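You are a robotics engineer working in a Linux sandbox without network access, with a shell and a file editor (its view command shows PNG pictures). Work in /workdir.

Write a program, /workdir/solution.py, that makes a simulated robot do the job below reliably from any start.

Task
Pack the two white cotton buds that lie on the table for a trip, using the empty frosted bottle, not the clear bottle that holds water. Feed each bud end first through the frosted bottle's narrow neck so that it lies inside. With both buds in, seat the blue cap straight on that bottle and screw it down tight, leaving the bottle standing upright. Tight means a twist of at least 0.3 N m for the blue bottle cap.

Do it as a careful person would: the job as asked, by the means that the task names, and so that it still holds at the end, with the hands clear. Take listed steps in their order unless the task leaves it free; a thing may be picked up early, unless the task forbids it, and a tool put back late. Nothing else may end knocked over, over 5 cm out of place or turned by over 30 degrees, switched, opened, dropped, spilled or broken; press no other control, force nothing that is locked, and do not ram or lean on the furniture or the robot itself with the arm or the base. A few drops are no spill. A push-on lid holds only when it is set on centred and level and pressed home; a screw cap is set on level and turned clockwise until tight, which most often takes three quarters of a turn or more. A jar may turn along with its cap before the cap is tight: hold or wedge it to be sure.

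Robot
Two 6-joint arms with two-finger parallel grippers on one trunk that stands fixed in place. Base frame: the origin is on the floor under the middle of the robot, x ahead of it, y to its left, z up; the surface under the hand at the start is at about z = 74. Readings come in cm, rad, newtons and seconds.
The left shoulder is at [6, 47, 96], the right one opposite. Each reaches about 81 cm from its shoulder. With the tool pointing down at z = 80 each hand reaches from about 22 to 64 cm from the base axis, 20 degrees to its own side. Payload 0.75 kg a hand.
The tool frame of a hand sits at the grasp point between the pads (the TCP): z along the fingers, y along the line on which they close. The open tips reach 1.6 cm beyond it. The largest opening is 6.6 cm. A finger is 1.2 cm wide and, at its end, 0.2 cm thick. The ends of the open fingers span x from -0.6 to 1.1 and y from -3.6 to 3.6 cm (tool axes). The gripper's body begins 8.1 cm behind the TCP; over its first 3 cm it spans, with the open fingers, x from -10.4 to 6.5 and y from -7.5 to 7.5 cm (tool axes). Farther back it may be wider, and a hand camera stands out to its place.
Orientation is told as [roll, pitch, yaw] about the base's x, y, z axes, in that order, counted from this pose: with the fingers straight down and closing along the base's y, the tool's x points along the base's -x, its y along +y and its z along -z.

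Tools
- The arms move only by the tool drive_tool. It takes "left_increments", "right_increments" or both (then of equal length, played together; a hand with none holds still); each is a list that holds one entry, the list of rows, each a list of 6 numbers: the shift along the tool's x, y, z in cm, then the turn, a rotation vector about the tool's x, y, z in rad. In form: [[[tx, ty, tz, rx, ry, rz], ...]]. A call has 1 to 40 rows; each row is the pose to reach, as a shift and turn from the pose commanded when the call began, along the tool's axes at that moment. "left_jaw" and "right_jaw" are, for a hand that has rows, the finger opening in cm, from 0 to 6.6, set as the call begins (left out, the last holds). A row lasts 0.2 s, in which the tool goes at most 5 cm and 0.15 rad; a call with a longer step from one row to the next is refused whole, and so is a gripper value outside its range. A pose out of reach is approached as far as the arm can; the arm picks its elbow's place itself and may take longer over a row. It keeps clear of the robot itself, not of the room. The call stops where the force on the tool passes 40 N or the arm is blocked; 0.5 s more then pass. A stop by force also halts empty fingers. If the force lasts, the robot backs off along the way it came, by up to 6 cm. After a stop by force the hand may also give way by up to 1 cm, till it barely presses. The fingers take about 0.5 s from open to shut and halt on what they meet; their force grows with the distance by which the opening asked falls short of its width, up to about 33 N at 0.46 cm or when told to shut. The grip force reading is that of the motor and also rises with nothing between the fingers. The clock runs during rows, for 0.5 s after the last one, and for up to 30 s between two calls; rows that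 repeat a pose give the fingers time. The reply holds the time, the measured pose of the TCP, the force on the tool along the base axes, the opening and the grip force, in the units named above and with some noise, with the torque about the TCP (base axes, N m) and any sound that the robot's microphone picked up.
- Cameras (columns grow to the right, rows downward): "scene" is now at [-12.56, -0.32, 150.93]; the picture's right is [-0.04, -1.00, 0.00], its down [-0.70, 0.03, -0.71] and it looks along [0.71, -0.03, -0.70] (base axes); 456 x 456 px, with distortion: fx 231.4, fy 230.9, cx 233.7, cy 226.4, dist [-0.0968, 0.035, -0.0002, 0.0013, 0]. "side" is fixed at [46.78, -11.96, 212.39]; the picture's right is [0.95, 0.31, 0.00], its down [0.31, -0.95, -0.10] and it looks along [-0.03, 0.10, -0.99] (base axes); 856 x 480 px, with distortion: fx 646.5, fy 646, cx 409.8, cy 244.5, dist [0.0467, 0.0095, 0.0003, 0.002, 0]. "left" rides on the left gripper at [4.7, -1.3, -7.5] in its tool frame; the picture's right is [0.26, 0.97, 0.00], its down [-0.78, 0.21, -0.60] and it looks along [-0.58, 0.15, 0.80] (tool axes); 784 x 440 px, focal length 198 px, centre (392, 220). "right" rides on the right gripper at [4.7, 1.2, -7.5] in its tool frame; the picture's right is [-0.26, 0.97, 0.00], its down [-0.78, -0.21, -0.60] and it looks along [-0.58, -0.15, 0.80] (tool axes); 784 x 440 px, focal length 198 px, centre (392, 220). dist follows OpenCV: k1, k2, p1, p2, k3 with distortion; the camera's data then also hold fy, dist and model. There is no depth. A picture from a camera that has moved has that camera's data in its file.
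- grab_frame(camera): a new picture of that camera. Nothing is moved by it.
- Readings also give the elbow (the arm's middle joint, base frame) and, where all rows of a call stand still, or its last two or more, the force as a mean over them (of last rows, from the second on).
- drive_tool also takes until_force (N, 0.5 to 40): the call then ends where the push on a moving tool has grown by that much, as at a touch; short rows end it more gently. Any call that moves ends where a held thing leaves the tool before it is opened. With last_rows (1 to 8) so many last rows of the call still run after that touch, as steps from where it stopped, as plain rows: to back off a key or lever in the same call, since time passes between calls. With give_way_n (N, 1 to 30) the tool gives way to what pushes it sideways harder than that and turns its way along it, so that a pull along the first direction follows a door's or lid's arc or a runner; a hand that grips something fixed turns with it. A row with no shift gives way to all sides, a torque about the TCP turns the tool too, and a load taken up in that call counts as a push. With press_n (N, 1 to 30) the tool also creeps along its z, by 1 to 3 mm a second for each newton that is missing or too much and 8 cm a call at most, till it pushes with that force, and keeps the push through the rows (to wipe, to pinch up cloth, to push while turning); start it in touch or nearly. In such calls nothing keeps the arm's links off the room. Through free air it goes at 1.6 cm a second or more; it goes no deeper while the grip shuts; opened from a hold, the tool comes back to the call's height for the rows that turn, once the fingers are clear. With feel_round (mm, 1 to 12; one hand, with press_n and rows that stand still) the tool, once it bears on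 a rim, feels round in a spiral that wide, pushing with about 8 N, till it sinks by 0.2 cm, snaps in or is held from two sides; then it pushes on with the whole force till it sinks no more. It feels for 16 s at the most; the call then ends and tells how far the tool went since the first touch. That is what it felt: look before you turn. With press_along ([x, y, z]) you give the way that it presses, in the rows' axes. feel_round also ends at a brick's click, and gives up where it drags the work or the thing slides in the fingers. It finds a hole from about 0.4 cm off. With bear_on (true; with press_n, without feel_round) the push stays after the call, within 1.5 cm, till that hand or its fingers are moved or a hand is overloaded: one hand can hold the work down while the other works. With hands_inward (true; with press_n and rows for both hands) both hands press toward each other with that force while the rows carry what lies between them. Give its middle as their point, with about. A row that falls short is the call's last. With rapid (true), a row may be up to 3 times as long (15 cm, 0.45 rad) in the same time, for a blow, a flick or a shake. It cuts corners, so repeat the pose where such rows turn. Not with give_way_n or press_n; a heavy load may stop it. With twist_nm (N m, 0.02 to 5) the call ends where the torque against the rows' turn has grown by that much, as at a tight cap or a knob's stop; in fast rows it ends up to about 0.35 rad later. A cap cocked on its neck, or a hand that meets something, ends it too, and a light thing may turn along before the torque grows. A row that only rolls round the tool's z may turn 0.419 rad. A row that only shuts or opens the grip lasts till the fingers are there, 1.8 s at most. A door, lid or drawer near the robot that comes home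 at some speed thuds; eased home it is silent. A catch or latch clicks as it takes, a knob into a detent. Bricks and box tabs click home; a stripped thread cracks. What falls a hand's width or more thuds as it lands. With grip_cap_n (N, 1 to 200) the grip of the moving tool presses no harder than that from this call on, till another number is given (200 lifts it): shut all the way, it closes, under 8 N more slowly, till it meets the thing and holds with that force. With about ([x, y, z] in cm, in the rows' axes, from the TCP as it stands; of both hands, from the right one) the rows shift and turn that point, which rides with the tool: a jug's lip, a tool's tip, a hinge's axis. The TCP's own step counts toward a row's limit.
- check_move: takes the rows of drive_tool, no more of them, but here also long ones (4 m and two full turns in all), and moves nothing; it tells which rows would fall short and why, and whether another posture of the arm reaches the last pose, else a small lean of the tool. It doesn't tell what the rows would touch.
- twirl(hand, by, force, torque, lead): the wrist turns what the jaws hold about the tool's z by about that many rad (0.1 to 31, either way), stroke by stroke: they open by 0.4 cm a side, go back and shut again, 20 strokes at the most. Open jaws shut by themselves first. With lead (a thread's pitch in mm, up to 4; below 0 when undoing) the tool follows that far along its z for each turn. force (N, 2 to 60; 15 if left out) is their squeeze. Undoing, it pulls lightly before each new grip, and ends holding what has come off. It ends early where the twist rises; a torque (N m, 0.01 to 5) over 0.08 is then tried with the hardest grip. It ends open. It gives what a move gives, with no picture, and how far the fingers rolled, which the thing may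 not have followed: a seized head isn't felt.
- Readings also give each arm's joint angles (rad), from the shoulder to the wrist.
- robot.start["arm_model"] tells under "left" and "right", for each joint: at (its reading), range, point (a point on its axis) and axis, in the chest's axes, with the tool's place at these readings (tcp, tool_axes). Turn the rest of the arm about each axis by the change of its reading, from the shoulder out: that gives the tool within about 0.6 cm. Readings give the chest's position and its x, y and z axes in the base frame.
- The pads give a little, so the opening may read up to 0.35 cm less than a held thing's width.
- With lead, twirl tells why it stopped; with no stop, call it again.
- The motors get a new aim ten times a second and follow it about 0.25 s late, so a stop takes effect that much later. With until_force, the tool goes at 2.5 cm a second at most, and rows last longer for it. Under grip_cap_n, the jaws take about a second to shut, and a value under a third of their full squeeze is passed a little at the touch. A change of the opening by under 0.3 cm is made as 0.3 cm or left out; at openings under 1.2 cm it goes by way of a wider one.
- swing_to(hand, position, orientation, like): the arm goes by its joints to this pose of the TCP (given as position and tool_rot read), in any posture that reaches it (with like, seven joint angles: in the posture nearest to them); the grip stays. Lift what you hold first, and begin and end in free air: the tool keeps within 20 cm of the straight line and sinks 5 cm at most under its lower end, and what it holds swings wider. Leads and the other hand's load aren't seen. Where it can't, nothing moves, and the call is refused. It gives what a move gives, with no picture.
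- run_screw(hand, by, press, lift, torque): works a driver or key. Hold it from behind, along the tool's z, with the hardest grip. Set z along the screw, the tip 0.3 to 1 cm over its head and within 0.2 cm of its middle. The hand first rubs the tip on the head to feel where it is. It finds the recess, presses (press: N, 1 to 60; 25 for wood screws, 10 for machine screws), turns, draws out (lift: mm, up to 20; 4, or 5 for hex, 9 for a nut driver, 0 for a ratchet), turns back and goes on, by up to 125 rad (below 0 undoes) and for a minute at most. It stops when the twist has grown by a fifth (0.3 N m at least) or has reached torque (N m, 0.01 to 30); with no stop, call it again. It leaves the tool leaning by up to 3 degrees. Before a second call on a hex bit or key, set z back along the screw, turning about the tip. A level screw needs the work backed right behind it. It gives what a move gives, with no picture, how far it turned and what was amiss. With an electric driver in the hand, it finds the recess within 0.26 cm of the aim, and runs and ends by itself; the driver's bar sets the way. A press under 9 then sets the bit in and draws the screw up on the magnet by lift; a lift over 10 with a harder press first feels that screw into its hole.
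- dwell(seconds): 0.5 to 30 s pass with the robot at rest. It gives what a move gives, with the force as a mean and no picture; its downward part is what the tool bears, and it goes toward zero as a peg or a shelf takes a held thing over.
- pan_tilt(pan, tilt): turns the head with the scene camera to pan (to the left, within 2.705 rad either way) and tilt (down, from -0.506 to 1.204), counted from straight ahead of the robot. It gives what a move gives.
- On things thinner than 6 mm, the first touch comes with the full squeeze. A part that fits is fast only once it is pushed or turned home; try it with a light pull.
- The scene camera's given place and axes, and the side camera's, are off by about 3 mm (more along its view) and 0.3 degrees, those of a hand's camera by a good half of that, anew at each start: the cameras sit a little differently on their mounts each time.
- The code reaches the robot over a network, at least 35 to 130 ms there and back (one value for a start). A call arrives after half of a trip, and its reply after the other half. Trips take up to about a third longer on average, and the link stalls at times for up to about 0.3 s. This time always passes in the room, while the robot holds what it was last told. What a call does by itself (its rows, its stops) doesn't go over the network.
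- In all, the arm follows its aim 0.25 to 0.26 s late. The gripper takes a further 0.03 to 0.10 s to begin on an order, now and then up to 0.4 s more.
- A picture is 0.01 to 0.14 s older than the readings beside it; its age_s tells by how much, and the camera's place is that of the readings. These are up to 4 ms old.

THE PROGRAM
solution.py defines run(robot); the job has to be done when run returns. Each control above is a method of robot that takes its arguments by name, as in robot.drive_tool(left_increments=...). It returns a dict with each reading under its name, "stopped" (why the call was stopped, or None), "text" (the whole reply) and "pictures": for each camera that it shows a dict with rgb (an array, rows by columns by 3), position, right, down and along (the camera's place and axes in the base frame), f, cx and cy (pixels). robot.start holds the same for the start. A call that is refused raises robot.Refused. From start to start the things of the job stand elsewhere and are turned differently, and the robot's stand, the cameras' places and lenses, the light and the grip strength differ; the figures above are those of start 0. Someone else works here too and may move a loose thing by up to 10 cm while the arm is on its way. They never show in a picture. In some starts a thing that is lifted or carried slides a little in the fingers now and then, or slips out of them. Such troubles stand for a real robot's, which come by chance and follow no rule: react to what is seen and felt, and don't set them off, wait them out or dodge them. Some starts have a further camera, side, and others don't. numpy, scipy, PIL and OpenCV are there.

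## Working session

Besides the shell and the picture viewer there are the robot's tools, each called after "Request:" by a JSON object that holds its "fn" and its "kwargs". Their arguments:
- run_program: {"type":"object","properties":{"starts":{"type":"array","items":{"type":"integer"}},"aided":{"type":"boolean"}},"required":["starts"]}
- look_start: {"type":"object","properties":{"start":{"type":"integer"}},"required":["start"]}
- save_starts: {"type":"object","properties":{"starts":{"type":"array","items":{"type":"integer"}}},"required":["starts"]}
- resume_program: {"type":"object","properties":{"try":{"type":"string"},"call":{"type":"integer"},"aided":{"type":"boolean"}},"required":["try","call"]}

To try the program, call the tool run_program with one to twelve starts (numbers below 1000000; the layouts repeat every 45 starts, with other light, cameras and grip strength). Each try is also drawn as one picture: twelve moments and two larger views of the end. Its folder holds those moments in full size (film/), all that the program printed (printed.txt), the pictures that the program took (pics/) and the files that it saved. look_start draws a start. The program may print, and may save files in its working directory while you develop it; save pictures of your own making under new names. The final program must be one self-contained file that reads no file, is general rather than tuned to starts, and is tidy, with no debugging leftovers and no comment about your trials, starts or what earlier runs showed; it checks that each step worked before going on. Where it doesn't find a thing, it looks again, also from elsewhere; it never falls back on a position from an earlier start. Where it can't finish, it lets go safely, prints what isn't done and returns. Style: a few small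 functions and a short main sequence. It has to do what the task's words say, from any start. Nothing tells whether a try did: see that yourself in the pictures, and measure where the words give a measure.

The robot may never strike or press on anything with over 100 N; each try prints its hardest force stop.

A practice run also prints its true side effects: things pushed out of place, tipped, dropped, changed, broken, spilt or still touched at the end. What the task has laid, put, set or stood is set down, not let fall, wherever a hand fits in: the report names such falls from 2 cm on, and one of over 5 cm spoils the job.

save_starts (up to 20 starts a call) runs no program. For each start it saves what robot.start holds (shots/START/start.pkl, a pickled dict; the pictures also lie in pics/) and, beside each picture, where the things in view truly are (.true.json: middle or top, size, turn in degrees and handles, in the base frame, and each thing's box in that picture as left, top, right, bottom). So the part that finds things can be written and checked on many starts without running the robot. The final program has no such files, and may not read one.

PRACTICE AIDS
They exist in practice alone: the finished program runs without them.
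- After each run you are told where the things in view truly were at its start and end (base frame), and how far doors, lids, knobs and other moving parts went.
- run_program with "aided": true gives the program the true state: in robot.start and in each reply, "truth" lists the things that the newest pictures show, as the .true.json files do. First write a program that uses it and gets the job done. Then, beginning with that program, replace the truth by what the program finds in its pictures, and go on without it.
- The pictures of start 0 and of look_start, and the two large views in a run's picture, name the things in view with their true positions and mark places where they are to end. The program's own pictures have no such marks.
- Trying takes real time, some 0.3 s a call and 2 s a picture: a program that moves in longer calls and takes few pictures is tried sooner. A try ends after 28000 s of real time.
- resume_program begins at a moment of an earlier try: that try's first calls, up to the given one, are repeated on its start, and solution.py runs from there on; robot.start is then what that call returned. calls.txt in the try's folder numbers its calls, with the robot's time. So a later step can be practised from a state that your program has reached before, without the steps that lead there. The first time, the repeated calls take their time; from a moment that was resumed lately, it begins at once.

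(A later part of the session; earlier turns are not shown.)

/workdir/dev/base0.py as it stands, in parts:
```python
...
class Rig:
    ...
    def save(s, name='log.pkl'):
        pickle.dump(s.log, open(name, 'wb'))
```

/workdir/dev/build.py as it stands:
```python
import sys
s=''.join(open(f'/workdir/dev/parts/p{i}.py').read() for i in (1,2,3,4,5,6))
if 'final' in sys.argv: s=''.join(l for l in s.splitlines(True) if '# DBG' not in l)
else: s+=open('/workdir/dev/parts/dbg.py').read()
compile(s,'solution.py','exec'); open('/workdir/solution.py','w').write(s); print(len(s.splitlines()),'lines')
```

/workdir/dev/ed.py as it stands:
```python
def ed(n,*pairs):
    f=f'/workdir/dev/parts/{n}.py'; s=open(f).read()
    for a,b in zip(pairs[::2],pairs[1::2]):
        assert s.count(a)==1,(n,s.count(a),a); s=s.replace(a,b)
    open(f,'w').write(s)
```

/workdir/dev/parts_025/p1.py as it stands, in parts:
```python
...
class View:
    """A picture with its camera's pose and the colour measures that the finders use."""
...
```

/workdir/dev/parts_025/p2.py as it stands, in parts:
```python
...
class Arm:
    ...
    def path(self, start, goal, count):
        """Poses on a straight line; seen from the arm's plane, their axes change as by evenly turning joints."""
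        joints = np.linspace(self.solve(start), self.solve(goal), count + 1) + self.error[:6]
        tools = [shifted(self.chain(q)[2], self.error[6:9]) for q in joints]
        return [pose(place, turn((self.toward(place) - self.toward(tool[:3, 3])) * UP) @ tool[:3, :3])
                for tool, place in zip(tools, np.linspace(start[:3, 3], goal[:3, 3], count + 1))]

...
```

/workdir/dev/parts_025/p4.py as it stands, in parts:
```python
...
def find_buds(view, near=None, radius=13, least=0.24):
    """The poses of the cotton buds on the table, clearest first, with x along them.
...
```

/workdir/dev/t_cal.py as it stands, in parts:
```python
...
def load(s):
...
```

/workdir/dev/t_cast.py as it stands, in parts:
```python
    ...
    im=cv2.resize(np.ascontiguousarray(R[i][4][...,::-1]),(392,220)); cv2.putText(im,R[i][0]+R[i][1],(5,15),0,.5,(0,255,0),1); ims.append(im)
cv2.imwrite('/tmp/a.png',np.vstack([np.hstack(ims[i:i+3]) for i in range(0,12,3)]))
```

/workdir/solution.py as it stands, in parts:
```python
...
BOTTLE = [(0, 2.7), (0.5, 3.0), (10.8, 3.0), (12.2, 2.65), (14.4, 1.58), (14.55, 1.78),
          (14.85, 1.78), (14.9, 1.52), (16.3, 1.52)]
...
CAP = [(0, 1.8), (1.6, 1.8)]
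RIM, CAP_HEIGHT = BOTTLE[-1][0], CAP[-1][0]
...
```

Request:
{"fn": "run_program", "kwargs": {"starts": [300,301,302,303,304,305,306,307,308,309,310,311]}}

```text
start 300: the program ran to its end; ended at 449 s after 260 calls; force stops 0; side effects: none; picture: runs/026_start300/film.png
truly, at the start (base frame, cm): cotton bud middle [32.5, 18.4, 74.2], turned 127.0 degrees; frosted bottle middle [50.9, 2.4, 82.1], turned -169.0 degrees; cotton bud middle [45.0, 35.7, 74.2], turned -14.0 degrees; blue bottle cap middle [35.0, -3.3, 74.8], turned -180.0 degrees
truly, at the end (base frame, cm): cotton bud middle [50.1, 1.4, 77.9], turned 83.0 degrees; frosted bottle middle [50.5, 2.5, 82.1], turned -142.0 degrees; cotton bud middle [50.5, 1.0, 78.0], turned -90.0 degrees; battery middle [50.5, -56.0, 74.5], turned 90.0 degrees; battery middle [53.0, -56.0, 74.5], turned -100.0 degrees; used battery box middle [48.0, -65.5, 76.2], turned -180.0 degrees
truly, parts that move: wipe pack lid turns from 0 (shut) to 150 (open) degrees: -0 at the start, -0 to -0 on the way, -0 at the end
Both buds are in the bottle and the cap is tight.

start 301: the program ran to its end; ended at 505 s after 277 calls; force stops 0; side effects: none; picture: runs/026_start301/film.png
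truly, at the start (base frame, cm): cotton bud middle [35.0, -0.1, 74.2], turned 124.0 degrees; frosted bottle middle [48.1, 8.2, 82.1], turned -152.0 degrees; cotton bud middle [42.9, 28.5, 74.2], turned 28.0 degrees; blue bottle cap middle [31.1, -13.0, 74.8], turned -180.0 degrees; white bottle cap middle [56.1, 2.0, 74.8], turned -180.0 degrees
truly, at the end (base frame, cm): cotton bud middle [47.6, 8.4, 77.1], turned -148.0 degrees; frosted bottle middle [47.6, 8.4, 82.1], turned -118.0 degrees; cotton bud middle [46.8, 7.2, 77.9], turned -158.0 degrees
truly, parts that move: wipe pack lid turns from 0 (shut) to 150 (open) degrees: -0 at the start, -0 to -0 on the way, -0 at the end
the fingers did not shut on the bud
Both buds are in the bottle and the cap is tight.

start 302: the program ran to its end; ended at 494 s after 276 calls; force stops 0; side effects: none; picture: runs/026_start302/film.png
truly, at the start (base frame, cm): cotton bud middle [30.8, 22.3, 74.2], turned 77.0 degrees; frosted bottle middle [43.7, 2.5, 82.1], turned 59.0 degrees; cotton bud middle [40.9, 33.0, 74.2], turned -93.0 degrees; blue bottle cap middle [35.0, -2.6, 74.8], turned 180.0 degrees
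truly, at the end (base frame, cm): cotton bud middle [43.5, 3.5, 77.9], turned -83.0 degrees; frosted bottle middle [43.5, 2.3, 82.1], turned 81.0 degrees; cotton bud middle [43.3, 2.9, 77.6], turned 110.0 degrees; used battery box middle [48.0, -55.5, 76.2], turned 180.0 degrees; battery middle [50.5, -46.0, 74.5], turned 90.0 degrees; battery middle [53.0, -46.0, 74.5], turned -100.0 degrees
truly, parts that move: wipe pack lid turns from 0 (shut) to 150 (open) degrees: -0 at the start, -0 to -0 on the way, -0 at the end
the fingers did not shut on the bud
Both buds are in the bottle and the cap is tight.

start 303: the program ran to its end; ended at 492 s after 268 calls; force stops 0; side effects: none; picture: runs/026_start303/film.png
truly, at the start (base frame, cm): cotton bud middle [35.8, 17.0, 74.2], turned 91.0 degrees; frosted bottle middle [40.8, 7.2, 82.1], turned -180.0 degrees; cotton bud middle [39.3, 26.9, 74.2], turned 150.0 degrees; blue bottle cap middle [31.5, -8.0, 74.8], turned 180.0 degrees
truly, at the end (base frame, cm): cotton bud middle [41.0, 7.2, 77.1], turned 29.0 degrees; frosted bottle middle [41.0, 7.2, 82.1], turned 179.0 degrees; cotton bud middle [40.8, 6.1, 77.8], turned 90.0 degrees; used battery box middle [48.0, -55.5, 76.2], turned 180.0 degrees; battery middle [50.5, -46.0, 74.5], turned 90.0 degrees; battery middle [53.0, -46.0, 74.5], turned -100.0 degrees; wipe pack lid middle [64.5, 46.5, 79.0], turned to -0.0 degrees (shut 0.0, open 150.0)
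truly, parts that move: wipe pack lid turns from 0 (shut) to 150 (open) degrees: -0 at the start, -0 to -0 on the way, -0 at the end
the fingers did not shut on the bud
Both buds are in the bottle and the cap is tight.

start 304: the program ran to its end; ended at 455 s after 261 calls; force stops 0; side effects: none; picture: runs/026_start304/film.png
truly, at the start (base frame, cm): cotton bud middle [50.4, 24.0, 74.2], turned -47.0 degrees; frosted bottle middle [51.8, 8.0, 82.1], turned -171.0 degrees; cotton bud middle [32.8, 35.4, 74.2], turned 24.0 degrees; blue bottle cap middle [35.0, -0.7, 74.8], turned 180.0 degrees; white bottle cap middle [60.0, 14.3, 74.8], turned 180.0 degrees
truly, at the end (base frame, cm): cotton bud middle [51.7, 7.4, 77.2], turned -127.0 degrees; frosted bottle middle [51.4, 7.6, 82.1], turned -148.0 degrees; cotton bud middle [51.3, 7.6, 77.2], turned 87.0 degrees; used battery box middle [48.0, -60.5, 76.2], turned 180.0 degrees; battery middle [50.5, -51.0, 74.5], turned 90.0 degrees; battery middle [53.0, -51.0, 74.5], turned -100.0 degrees
truly, parts that move: wipe pack lid turns from 0 (shut) to 150 (open) degrees: -0 at the start, -0 to -0 on the way, -0 at the end
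Both buds are in the bottle and the cap is tight.

start 305: the program ran to its end; ended at 369 s after 204 calls; force stops 0; side effects: none; picture: runs/026_start305/film.png
truly, at the start (base frame, cm): cotton bud middle [44.2, 9.3, 74.2], turned 97.0 degrees; frosted bottle middle [48.1, -13.3, 82.1], turned 125.0 degrees; cotton bud middle [36.6, 14.3, 74.2], turned 82.0 degrees; blue bottle cap middle [36.4, -13.0, 74.8], turned 180.0 degrees
truly, at the end (base frame, cm): cotton bud middle [47.5, -11.6, 77.2], turned 28.0 degrees; frosted bottle middle [47.6, -11.8, 82.1], turned 146.0 degrees; cotton bud middle [47.8, -12.0, 77.2], turned 28.0 degrees; blue bottle cap middle [47.6, -11.8, 89.9], turned -39.0 degrees
Both buds are in the bottle and the cap is tight.

start 306: the program ran to its end; ended at 440 s after 244 calls; force stops 0; side effects: none; picture: runs/026_start306/film.png
truly, at the start (base frame, cm): cotton bud middle [34.9, 12.2, 74.2], turned 84.0 degrees; frosted bottle middle [51.4, 10.3, 82.1], turned 87.0 degrees; cotton bud middle [33.5, 35.3, 74.2], turned 24.0 degrees; blue bottle cap middle [40.0, -1.4, 74.8], turned -180.0 degrees; wipe pack lid middle [69.5, 36.5, 79.0], turned to -0.0 degrees (shut 0.0, open 150.0); wet wipe pack middle [69.5, 36.5, 76.6], turned 112.0 degrees
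truly, at the end (base frame, cm): cotton bud middle [52.4, 11.5, 78.0], turned -124.0 degrees; frosted bottle middle [51.3, 10.5, 82.1], turned 110.0 degrees; cotton bud middle [50.1, 9.8, 78.0], turned -133.0 degrees; battery middle [55.5, -56.0, 74.5], turned 90.0 degrees
truly, parts that move: wipe pack lid turns from 0 (shut) to 150 (open) degrees: -0 at the start, -0 to -0 on the way, -0 at the end
Both buds are in the bottle and the cap is tight.

start 307: the program ran to its end; ended at 410 s after 225 calls; force stops 0; side effects: none; picture: runs/026_start307/film.png
truly, at the start (base frame, cm): cotton bud middle [42.9, 5.4, 74.2], turned -32.0 degrees; frosted bottle middle [47.7, -3.8, 82.1], turned 27.0 degrees; cotton bud middle [29.7, 16.7, 74.2], turned 43.0 degrees; blue bottle cap middle [44.1, -16.7, 74.8], turned -135.0 degrees; white bottle cap middle [51.2, 11.6, 74.8], turned -135.0 degrees
truly, at the end (base frame, cm): cotton bud middle [33.2, -7.3, 77.9], turned 13.0 degrees; frosted bottle middle [34.2, -6.8, 82.1], turned 49.0 degrees; cotton bud middle [33.0, -7.9, 78.0], turned 64.0 degrees; wipe pack lid middle [37.5, 53.8, 79.0], turned to -0.0 degrees (shut 0.0, open 150.0); wet wipe pack middle [37.4, 53.7, 76.6], turned 157.0 degrees; steel flask middle [63.0, 52.9, 84.6], turned 105.0 degrees
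truly, parts that move: wipe pack lid turns from 0 (shut) to 150 (open) degrees: -0 at the start, -0 to -0 on the way, -0 at the end
Both buds are in the bottle and the cap is tight.

start 308: the program ran to its end; ended at 517 s after 279 calls; force stops 0; side effects: none; picture: runs/026_start308/film.png
truly, at the start (base frame, cm): cotton bud middle [31.3, 19.7, 74.2], turned 42.0 degrees; frosted bottle middle [41.2, 10.6, 82.1], turned -158.0 degrees; cotton bud middle [34.6, 40.6, 74.2], turned -121.0 degrees; wipe pack lid middle [64.5, 41.5, 79.0], turned to -0.0 degrees (shut 0.0, open 150.0); wet wipe pack middle [64.5, 41.5, 76.6], turned 112.0 degrees; white bottle cap middle [60.0, 16.9, 74.8], turned -180.0 degrees
truly, at the end (base frame, cm): cotton bud middle [43.3, 7.7, 77.9], turned -67.0 degrees; frosted bottle middle [42.9, 8.9, 82.1], turned -144.0 degrees; cotton bud middle [42.8, 8.9, 77.1], turned 67.0 degrees; battery middle [50.5, -51.0, 74.5], turned 90.0 degrees; used battery box middle [48.0, -60.5, 76.2], turned -180.0 degrees; battery middle [53.0, -51.0, 74.5], turned -100.0 degrees
truly, parts that move: wipe pack lid turns from 0 (shut) to 150 (open) degrees: -0 at the start, -0 to -0 on the way, -0 at the end
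the fingers did not shut on the bud
Both buds are in the bottle and the cap is tight.

start 309: the program ran to its end; ended at 480 s after 261 calls; force stops 0; side effects: none; picture: runs/026_start309/film.png
truly, at the start (base frame, cm): cotton bud middle [44.9, 8.3, 74.2], turned -68.0 degrees; frosted bottle middle [30.7, -4.0, 82.1], turned 119.0 degrees; cotton bud middle [42.7, 23.6, 74.2], turned 99.0 degrees; blue bottle cap middle [32.6, -18.0, 74.8], turned 180.0 degrees
truly, at the end (base frame, cm): cotton bud middle [30.0, -3.4, 77.3], turned -120.0 degrees; frosted bottle middle [30.5, -3.7, 82.1], turned 122.0 degrees; cotton bud middle [30.5, -3.6, 77.1], turned -120.0 degrees; battery middle [55.5, -56.0, 74.5], turned 90.0 degrees
truly, parts that move: wipe pack lid turns from 0 (shut) to 150 (open) degrees: -0 at the start, -0 to -0 on the way, -0 at the end
Both buds are in the bottle and the cap is tight.

start 310: the program ran to its end; ended at 565 s after 316 calls; force stops 0; side effects: none; picture: runs/026_start310/film.png
truly, at the start (base frame, cm): cotton bud middle [47.9, 13.4, 74.2], turned 85.0 degrees; frosted bottle middle [30.0, 13.1, 82.1], turned 30.0 degrees; cotton bud middle [45.0, 35.7, 74.2], turned -39.0 degrees; wipe pack lid middle [64.5, 36.5, 79.0], turned to -0.0 degrees (shut 0.0, open 150.0)
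truly, at the end (base frame, cm): cotton bud middle [29.7, 13.0, 77.2], turned -58.0 degrees; frosted bottle middle [29.6, 13.0, 82.1], turned 44.0 degrees; cotton bud middle [29.2, 12.7, 77.2], turned 122.0 degrees; blue bottle cap middle [29.6, 13.0, 89.9], turned 77.0 degrees; battery middle [50.5, -56.0, 74.5], turned 90.0 degrees; battery middle [53.0, -56.0, 74.5], turned -100.0 degrees; used battery box middle [48.0, -65.5, 76.2], turned -180.0 degrees
truly, parts that move: wipe pack lid turns from 0 (shut) to 150 (open) degrees: -0 at the start, -0 to -0 on the way, -0 at the end
the fingers did not shut on the bud
the left arm fell short: stopped in row 8 (left hand): the held thing left the tool
Both buds are in the bottle and the cap is tight.

start 311: the program ran to its end; ended at 401 s after 224 calls; force stops 0; side effects: none; picture: runs/026_start311/film.png
truly, at the start (base frame, cm): cotton bud middle [29.4, 6.3, 74.2], turned 40.0 degrees; frosted bottle middle [49.2, -3.0, 82.1], turned -69.0 degrees; cotton bud middle [26.3, 16.5, 74.2], turned -151.0 degrees; blue bottle cap middle [31.5, -18.0, 74.8], turned 180.0 degrees
truly, at the end (base frame, cm): cotton bud middle [45.2, -12.0, 77.9], turned -40.0 degrees; frosted bottle middle [46.3, -12.7, 82.1], turned -64.0 degrees; cotton bud middle [46.0, -12.9, 77.7], turned -46.0 degrees; battery middle [50.5, -56.0, 74.5], turned 90.0 degrees; blue bottle cap middle [46.3, -12.7, 89.9], turned 21.0 degrees; battery middle [53.0, -56.0, 74.5], turned -100.0 degrees; used battery box middle [48.0, -65.5, 76.2], turned 180.0 degrees
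truly, parts that move: wipe pack lid turns from 0 (shut) to 150 (open) degrees: -0 at the start, -0 to -0 on the way, -0 at the end
Both buds are in the bottle and the cap is tight.
```

```bash
cd /workdir && cmp solution.py dev/final_026.py && ls runs/026_start300 runs/026_start300/film && ls runs/026_start300/pics | tail -8 && tail -25 runs/026_start300/calls.txt | cut -c1-260
```

```text
runs/026_start300:
calls.txt
film
film.png
pics
printed.txt
solution.py

runs/026_start300/film:
00_0s.png
01_40s.png
02_65s.png
03_102s.png
04_137s.png
05_179s.png
06_243s.png
07_280s.png
08_359s.png
09_405s.png
10_423s.png
11_449s.png
275_right.json
275_right.png
280_scene.json
280_scene.png
283_scene.json
283_scene.png
294_scene.json
294_scene.png
236 402.7 s grab_frame
237 404.5 s swing_to
238 404.5 s grab_frame
239 404.9 s grab_frame
240 408.0 s drive_tool
241 409.1 s dwell
242 409.1 s grab_frame
243 412.9 s drive_tool
244 415.8 s drive_tool
245 417.6 s drive_tool
246 419.1 s drive_tool
247 419.2 s grab_frame
248 422.0 s drive_tool
249 423.3 s drive_tool
250 423.4 s grab_frame
251 426.1 s drive_tool
252 428.9 s drive_tool
253 432.9 s drive_tool
254 436.0 s drive_tool
255 438.2 s drive_tool
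256 440.7 s drive_tool
257 443.5 s drive_tool
258 448.7 s drive_tool
259 449.4 s swing_to
260 449.5 s grab_frame
```

View /workdir/runs/026_start300/film.png

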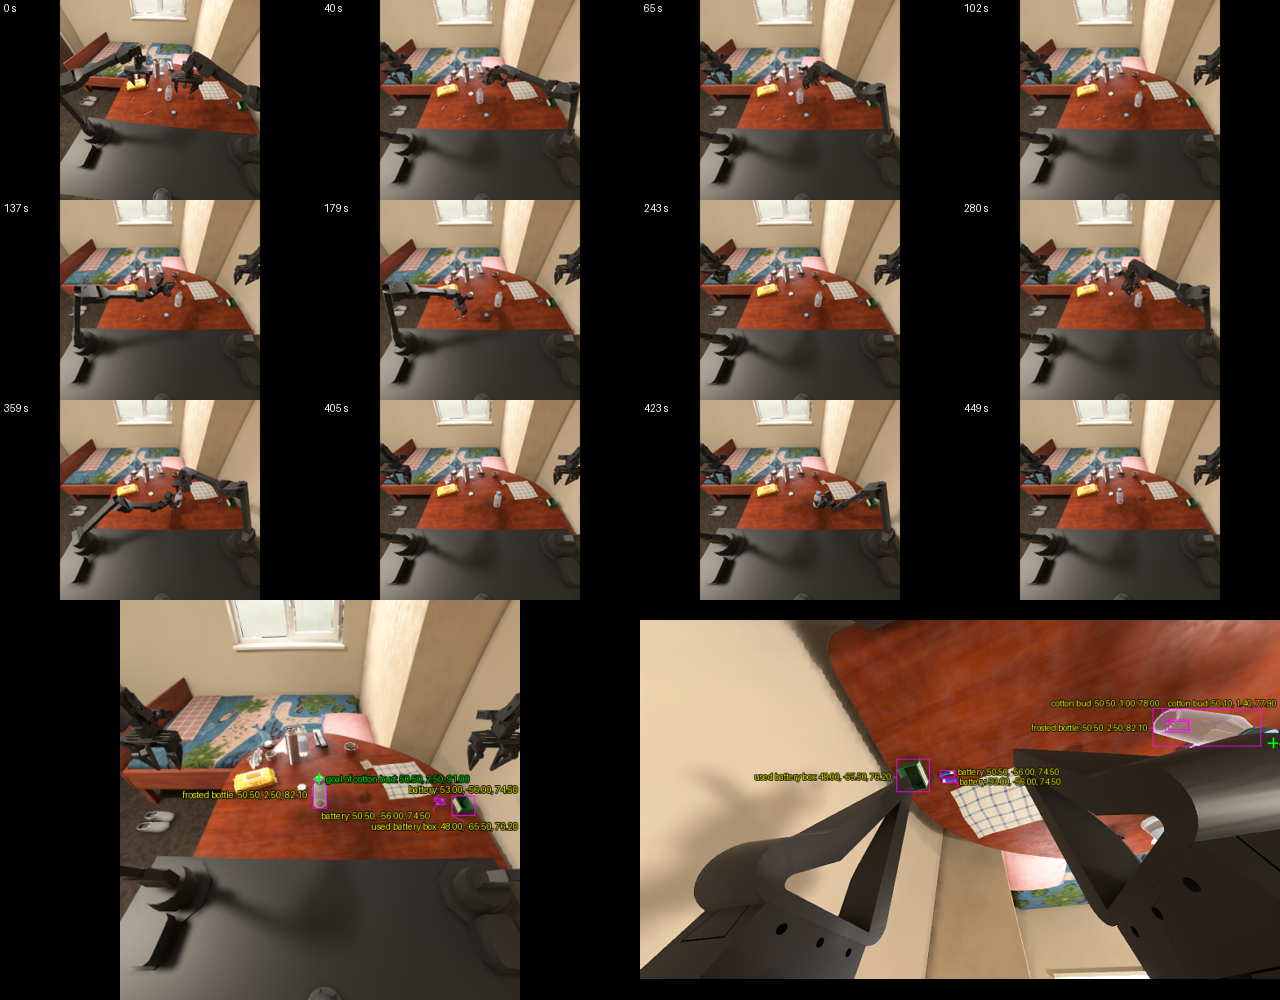

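```bash
cd /workdir && cat > dev/capsheet.py <<'E'
"""Crop the cap from the right-hand picture taken after screwing, for each run."""
import sys, glob, os, json, re
import numpy as np, cv2
from PIL import Image
tiles=[]
for run in sorted(glob.glob(sys.argv[1])):
    best=None
    for f in sorted(glob.glob(run+'/pics/*_right.png'))[::-1][:2][::-1][-1:]:
        rgb=np.array(Image.open(f).convert('RGB')); c=rgb.astype(np.float32)
        r,g,b=np.moveaxis(c,-1,0)
        t=cv2.GaussianBlur(0.5*(g+b)-r,(0,0),5)
        mask=np.zeros_like(t); mask[60:330,250:560]=1
        y,x=np.unravel_index((t-1000*(1-mask)).argmax(),t.shape)
        y0=int(np.clip(y-45,0,440-150)); x0=int(np.clip(x-60,0,784-120))
        tile=cv2.resize(rgb[y0:y0+150,x0:x0+120],None,fx=2.5,fy=2.5,interpolation=cv2.INTER_CUBIC)
        cv2.putText(tile,os.path.basename(run)[4:]+' '+os.path.basename(f)[:3],(4,18),0,0.55,(255,255,0),2)
        tiles.append(tile)
while len(tiles)%4: tiles.append(np.zeros_like(tiles[0]))
Image.fromarray(np.vstack([np.hstack(tiles[i:i+4]) for i in range(0,len(tiles),4)])).save('/tmp/a.png')
E
python dev/capsheet.py 'runs/026_start*'
```

```text
(no output)
```

View /tmp/a.png

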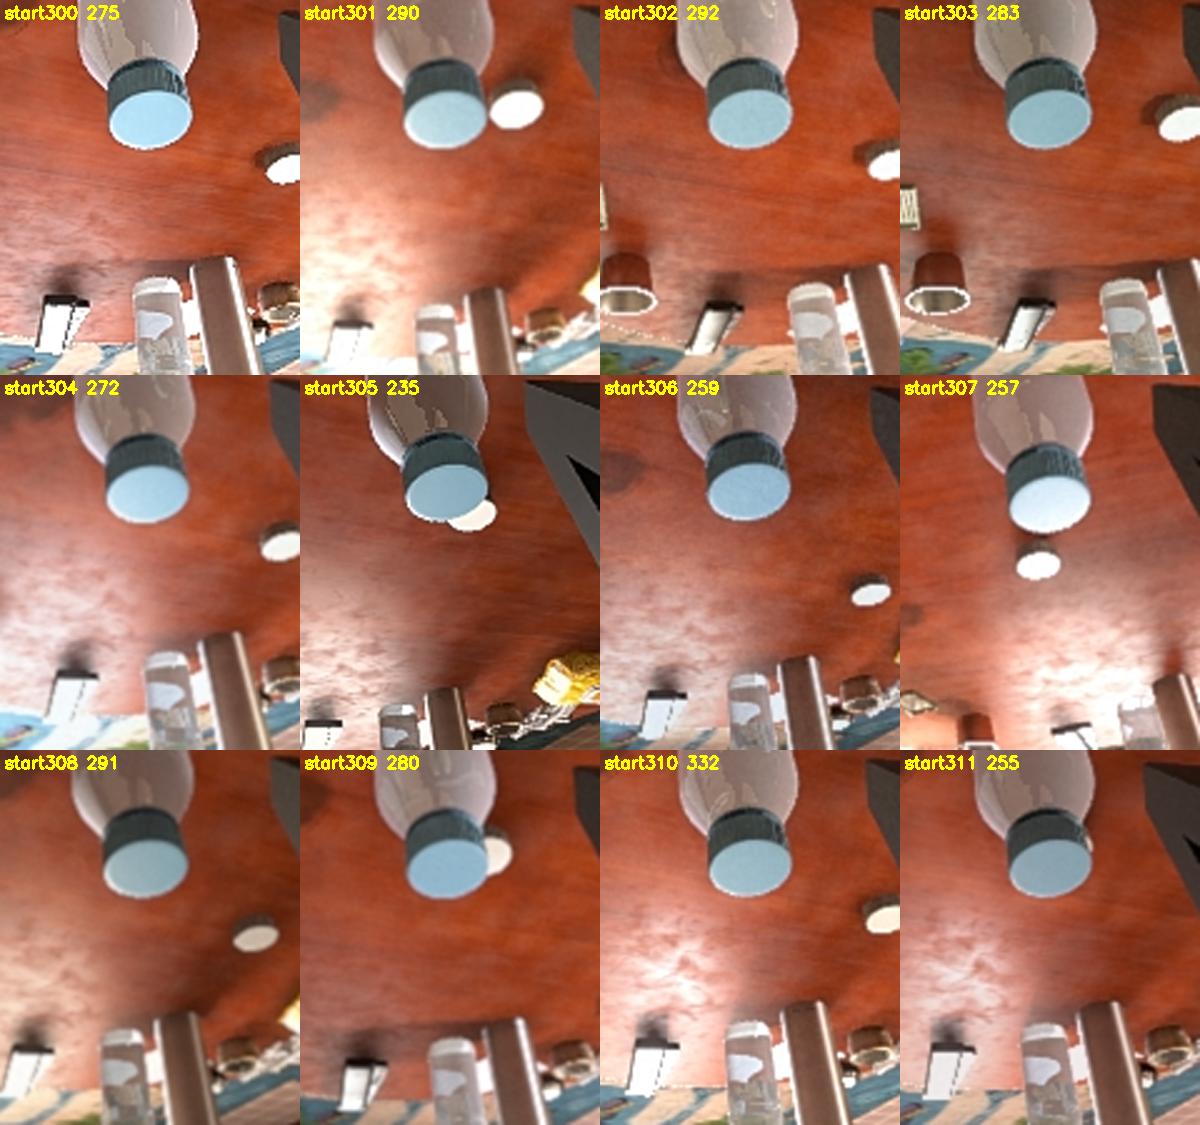

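```bash
cd /workdir && cat dev/lg dev/sheet.py | head -50; ls runs/026_start310/pics | grep png | tr '\n' ' '; echo; for r in runs/025_start*; do echo $r; grep -iE 'twist' $r/log.txt | tail -14 | cut -c1-150 | tr '\n' '|' | cut -c1-700; echo; done | head -40
```

```text
#!/bin/bash
# lg RUN [grep-pattern]
sed -n '/STEP pack_bud/,$p' /workdir/runs/$1/log.txt | sed -e 's/  */ /g' -e 's/, 74.2\]/]/g' -e 's/; the commanded pose.*//' | grep -E "${2:-.}" | cut -c1-${3:-170}
import sys,cv2,numpy as np,glob,os
# sheet.py run tag[:x0,y0,x1,y1[,zoom]] ...   (tag prefix; '+' before a tag draws marks)
run=glob.glob('/workdir/runs/'+sys.argv[1])[0]; ims=[]
M=[l.split() for l in open(run+'/marks.txt')] if os.path.exists(run+'/marks.txt') else []
for a in sys.argv[2:]:
    r=run
    if '/' in a: r,a=a.split('/'); r=glob.glob('/workdir/runs/'+r)[0]
    if os.path.exists(r+'/marks.txt'): M=[l.split() for l in open(r+'/marks.txt')]
    tag,*box=a.split(':'); m=tag.startswith('+'); tag=tag.lstrip('+')
    f=sorted(glob.glob(f'{r}/v/{int(tag):03d}_*.png'))[0]; im=cv2.imread(f); name=os.path.basename(f)[:-4]
    b=[float(v) for v in box[0].split(',')] if box else [0,0,im.shape[1],im.shape[0]]
    z=b[4] if len(b)>4 else 1; x0,y0,x1,y1=map(int,b[:4])
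    im=cv2.resize(im[y0:y1,x0:x1],None,fx=z,fy=z,interpolation=cv2.INTER_CUBIC)
    if m:
        for l in M:
            if l[0]==name:
                for p in np.array(l[2:],float).reshape(-1,2): cv2.circle(im,tuple(int(v) for v in (p-[x0,y0]+.5)*z),3 if l[1]=='held' else 0,(0,255,0),1)
    cv2.putText(im,name,(3,14),0,.5,(0,255,255),1); ims.append(im)
W=1570; rows=[[]]
for im in ims:
    if sum(i.shape[1] for i in rows[-1])+im.shape[1]>W: rows.append([])
    rows[-1].append(im)
W=max(sum(i.shape[1] for i in r) for r in rows); out=[]
for r in rows:
    h=max(i.shape[0] for i in r); x=np.hstack([np.pad(i,((0,h-i.shape[0]),(0,0),(0,0))) for i in r]); out.append(np.pad(x,((0,0),(0,W-x.shape[1]),(0,0))))
cv2.imwrite('/tmp/a.png',np.vstack(out))
000_left.png 000_right.png 000_scene.png 000_side.png 004_scene.png 007_left.png 011_left.png 014_left.png 018_left.png 021_left.png 025_left.png 030_right.png 033_right.png 037_right.png 041_right.png 044_right.png 048_right.png 050_scene.png 051_scene.png 054_left.png 056_scene.png 057_scene.png 061_right.png 069_scene.png 074_scene.png 088_scene.png 093_left.png 110_scene.png 111_scene.png 116_left.png 130_left.png 137_scene.png 138_scene.png 142_left.png 157_left.png 165_right.png 170_right.png 173_right.png 180_scene.png 181_scene.png 184_left.png 190_left.png 203_left.png 210_right.png 217_right.png 221_right.png 227_scene.png 228_scene.png 231_right.png 233_scene.png 234_scene.png 235_scene.png 239_right.png 242_right.png 258_left.png 264_scene.png 267_scene.png 272_right.png 287_right.png 296_right.png 326_right.png 328_scene.png 329_scene.png 332_right.png 340_scene.png 344_scene.png 354_scene.png 
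runs/025_start207
 368.6 #221 twist 1.988 -0.15| 369.6 #222 twist 1.993 0.17| 370.5 #223 twist 2.005 0.53| 371.5 #224 twist 2.04 0.53| 372.4 #225 twist 2.061 0.58| 373.4 #226 twist 2.091 0.61| 374.6 #227 twist 2.133 0.45| 375.5 #228 twist 2.149 0.63|

runs/025_start211
 481.7 #277 twist 1.881 0.04| 482.7 #278 twist 1.888 0.45| 483.7 #279 twist 1.913 0.51| 484.7 #280 twist 1.941 0.54| 485.8 #281 twist 1.967 0.51| 486.8 #282 twist 2.0 0.44| 487.8 #283 twist 2.025 0.56| 488.8 #284 twist 2.054 0.64|

runs/025_start212
 363.3 #218 twist 1.995 -0.19| 364.3 #219 twist 2.0 0.22| 365.2 #220 twist 2.011 0.57| 366.2 #221 twist 2.042 0.62| 367.2 #222 twist 2.073 0.57| 368.6 #223 twist 2.112 0.5| 370.2 #224 twist 2.14 0.46| 371.7 #225 twist 2.171 0.44| 373.2 #226 twist 2.206 0.4| 374.2 #227 twist 2.225 0.6|

runs/025_start213
 372.5 #225 twist 2.033 -0.18| 373.4 #226 twist 2.037 0.22| 374.4 #227 twist 2.047 0.5| 375.4 #228 twist 2.08 0.49| 376.4 #229 twist 2.107 0.51| 377.4 #230 twist 2.131 0.55| 378.3 #231 twist 2.168 0.54| 379.3 #232 twist 2.196 0.57|

runs/025_start214
 398.5 #238 twist 2.428 -0.19| 399.4 #239 twist 2.433 0.21| 400.4 #240 twist 2.443 0.49| 401.4 #241 twist 2.482 0.51| 402.4 #242 twist 2.512 0.5| 403.3 #243 twist 2.539 0.54| 404.3 #244 twist 2.562 0.54| 405.3 #245 twist 2.615 0.3| 406.2 #246 twist 2.627 0.53|

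runs/025_start215
 333.6 #198 twist 1.923 0.14| 334.6 #199 twist 1.932 0.41| 335.6 #200 twist 1.958 0.4| 336.6 #201 twist 2.002 0.25| 337.6 #202 twist 2.014 0.54| 338.6 #203 twist 2.044 0.6| 339.6 #204 twist 2.073 0.57| 340.6 #205 twist 2.098 0.58| 341.6 #206 twist 2.128 0.6| 342.6 #207 twist 2.155 0.64|

runs/025_start216
 391.4 #227 twist 1.934 -0.22| 392.4 #228 twist 1.941 0.12| 393.4 #229 twist 1.948 0.59| 394.4 #230 twist 1.979 0.58| 395.4 #231 twist 2.005 0.62| 396.4 #232 twist 2.032 0.61| 397.4 #233 twist 2.061 0.62| 398.4 #234 twist 2.096 0.71|

runs/025_start217
 387.1 #221 twist 1.932 -0.07| 388.1 #222 twist 1.939 0.34| 389.2 #223 twist 1.957 0.44| 390.7 #224 twist 1.993 0.4| 391.7 #225 twist 2.012 0.51| 392.9 #226 twist 2.046 0.58| 393.9 #227 twist 2.068 0.55| 394.8 #228 twist 2.1 0.57| 395.9 #229 twist 2.128 0.58| 396.9 #230 twist 2.157 0.64|

runs/025_start218
 395.3 #224 twist 1.955 -0.08| 396.3 #225 twist 1.96 0.32| 397.3 #226 twist 1.981 0.5| 398.4 #227 twist 2.009 0.5| 399.5 #228 twist 2.037 0.56| 400.5 #229 twist 2.066 0.57| 401.5 #230 twist 2.096 0.66|

runs/025_start219
 422.7 #252 twist 1.925 0.0| 423.6 #253 twist 1.929 0.36| 424.6 #254 twist 1.946 0.59| 425.6 #255 twist 1.97 0.55| 426.5 #256 twist 2.004 0.67|

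runs/025_start222
 405.4 #244 twist 1.972 -0.21| 406.3 #245 twist 1.977 0.16| 407.3 #246 twist 1.993 0.42| 408.2 #247 twist 2.014 0.54| 409.2 #248 twist 2.044 0.53| 410.2 #249 twist 2.073 0.59| 411.1 #250 twist 2.101 0.62| 412.1 #251 twist 2.128 0.61| 413.0 #252 twist 2.157 0.6|

runs/025_start252
 425.1 #257 twist 2.014 -0.04| 426.1 #258 twist 2.021 0.32| 427.0 #259 twist 2.04 0.51| 428.0 #260 twist 2.068 0.54| 428.9 #261 twist 2.1 0.59| 429.9 #262 twist 2.131 0.61| 430.8 #263 twist 2.157 0.65|
```

View /workdir/runs/026_start310/film.png

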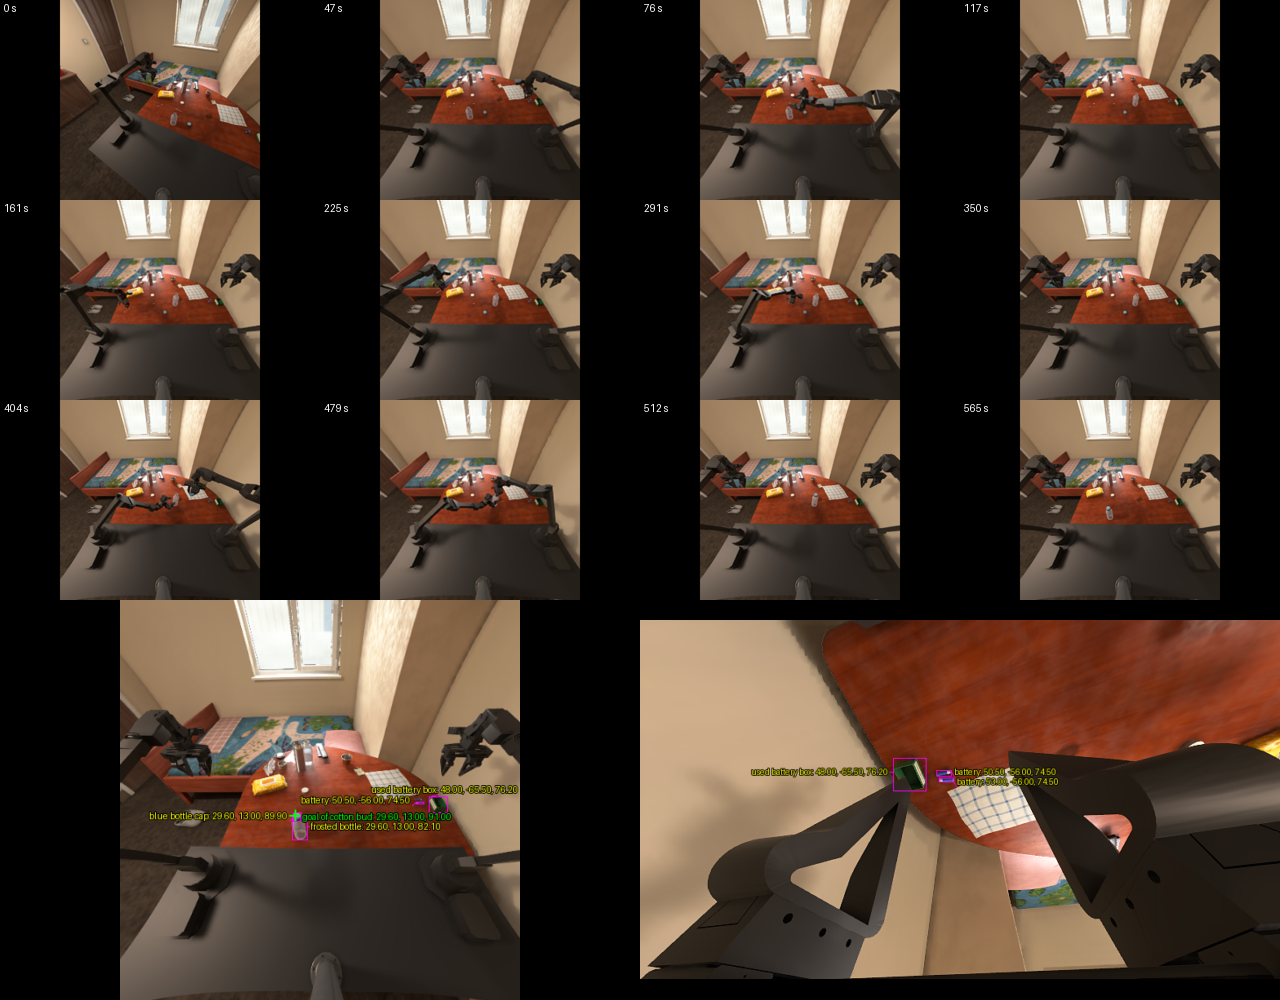

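```bash
cd /workdir && cat runs/026_start310/pics/088_scene.json | head -c 600; echo; cat > dev/budtrack.py <<'E'
import sys, glob, json, os
import numpy as np
from PIL import Image
sys.path.insert(0,'/workdir'); import solution as S
for run in sys.argv[1:]:
    print(run); last=None
    for f in sorted(glob.glob(f'/workdir/runs/{run}/pics/*_scene.png'))[1:]:
        if int(os.path.basename(f)[:3])>200: break
        p=json.load(open(f[:-4]+'.json')); p=p.get('camera',p) if isinstance(p.get('camera'),dict) else p
        p['rgb']=np.array(Image.open(f).convert('RGB'))
        b=[np.round(x[:2,3],0).tolist() for x in S.find_buds(S.View(p))]
        print('  ',os.path.basename(f)[:3],b)
E
timeout 500 python dev/budtrack.py 026_start301 026_start302 026_start303 026_start308 026_start310
```

```text
{"position": [-12.89, 0.0, 150.39], "right": [0.0001, -1.0, 0.0], "down": [-0.7514, -0.0001, -0.6599], "along": [0.6599, 0.0001, -0.7514], "f": 192.6, "cx": 233.7, "cy": 226.4, "fy": 192.2, "dist": [-0.0968, 0.035, -0.0002, 0.0013, 0], "model": "radial", "age_s": 0.097}
026_start301
   004 [[43.0, 28.0], [35.0, 1.0]]
   050 [[43.0, 28.0], [35.0, 1.0]]
   051 [[43.0, 28.0], [35.0, 1.0]]
   052 [[43.0, 28.0], [35.0, 1.0]]
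   053 [[43.0, 28.0], [35.0, 1.0]]
   063 [[43.0, 28.0], [35.0, 1.0]]
   066 [[43.0, 28.0], [35.0, 1.0]]
   079 [[43.0, 28.0], [35.0, 1.0]]
   101 [[35.0, 27.0], [35.0, 1.0]]
   102 [[35.0, 27.0], [35.0, 1.0]]
   144 [[35.0, 1.0]]
   145 [[35.0, 1.0]]
   188 []
   189 []
   194 []
   195 []
   196 []
026_start302
   004 [[31.0, 22.0], [41.0, 32.0]]
   050 [[31.0, 22.0], [41.0, 32.0]]
   051 [[31.0, 22.0], [41.0, 32.0]]
   052 [[31.0, 22.0], [41.0, 32.0]]
   053 [[31.0, 22.0], [41.0, 32.0]]
   064 [[31.0, 22.0], [41.0, 32.0]]
   069 [[31.0, 22.0], [41.0, 32.0]]
   083 [[31.0, 22.0], [41.0, 32.0]]
   105 [[36.0, 31.0], [41.0, 32.0]]
   106 [[36.0, 31.0], [41.0, 32.0]]
   152 [[41.0, 32.0]]
   153 [[41.0, 32.0]]
   194 []
   195 []
   200 []
026_start303
   005 [[38.0, 27.0], [35.0, 17.0]]
   051 [[38.0, 27.0], [35.0, 17.0]]
   052 [[38.0, 27.0], [35.0, 17.0]]
   053 [[38.0, 27.0], [35.0, 17.0]]
   054 [[38.0, 27.0], [35.0, 17.0]]
   067 [[38.0, 27.0], [35.0, 17.0]]
   072 [[38.0, 27.0], [35.0, 17.0]]
   085 [[38.0, 27.0], [35.0, 17.0]]
   135 [[35.0, 17.0]]
   136 [[35.0, 17.0]]
   156 [[40.0, 20.0]]
   157 [[40.0, 20.0]]
   198 []
   199 []
026_start308
   004 [[34.0, 40.0], [31.0, 19.0]]
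   050 [[31.0, 19.0], [34.0, 40.0]]
   051 [[31.0, 19.0], [34.0, 40.0]]
   052 [[31.0, 19.0], [34.0, 40.0]]
   053 [[31.0, 19.0], [34.0, 40.0]]
   063 [[31.0, 19.0], [34.0, 40.0]]
   066 [[31.0, 19.0], [34.0, 40.0]]
   079 [[31.0, 19.0], [34.0, 40.0]]
   123 [[34.0, 40.0]]
   124 [[34.0, 40.0]]
   145 [[42.0, 37.0]]
   146 [[41.0, 37.0]]
   187 []
   188 []
   193 []
   194 []
   195 []
026_start310
   004 []
   050 []
   051 []
   056 []
   057 []
   069 []
   074 []
   088 []
   110 [[38.0, 39.0]]
   111 [[38.0, 39.0]]
   137 [[40.0, 36.0]]
   138 [[40.0, 36.0]]
   180 []
   181 []
```

```bash
cd /workdir/dev && grep -n 'CAP_HEIGHT' parts/*.py; grep -n -A5 'def return_bottle' parts/*.py; cat ed.py
```

```text
parts/p1.py:34:RIM, CAP_HEIGHT = BOTTLE[-1][0], CAP[-1][0]
parts/p5.py:255:def return_bottle(cell):
parts/p5.py-256-    """Put the bottle back if it has been carried far."""
parts/p5.py-257-    locate_bottle(cell)
parts/p5.py-258-    if length(cell.bottle - cell.home) > 15:
parts/p5.py-259-        move_bottle(cell, [], lambda places: length(places - cell.home))
parts/p5.py-260-
def ed(n,*pairs):
    f=f'/workdir/dev/parts/{n}.py'; s=open(f).read()
    for a,b in zip(pairs[::2],pairs[1::2]):
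        assert s.count(a)==1,(n,s.count(a),a); s=s.replace(a,b)
    open(f,'w').write(s)
```

```bash
cd /workdir/dev && cp -r parts parts_026 && cat > /tmp/e.py <<'E'
from ed import ed
ed('p1', 'RIM, CAP_HEIGHT = BOTTLE[-1][0], CAP[-1][0]', 'RIM = BOTTLE[-1][0]')
ed('p5', '"""Put the bottle back if it has been carried far."""', '"""Put the bottle back where it stood before it was carried."""',
   'cell.home) > 15:', 'cell.home) > 4:')
E
PYTHONPATH=.:$PYTHONPATH python /tmp/e.py && python build.py final && diff final_026.py ../solution.py; cp ../solution.py final_027.py; cd /workdir && python -c "import solution; print('ok')"
```

```text
1368 lines
34c34
< RIM, CAP_HEIGHT = BOTTLE[-1][0], CAP[-1][0]
---
> RIM = BOTTLE[-1][0]
1029c1029
<     """Put the bottle back if it has been carried far."""
---
>     """Put the bottle back where it stood before it was carried."""
1031c1031
<     if length(cell.bottle - cell.home) > 15:
---
>     if length(cell.bottle - cell.home) > 4:
ok
```

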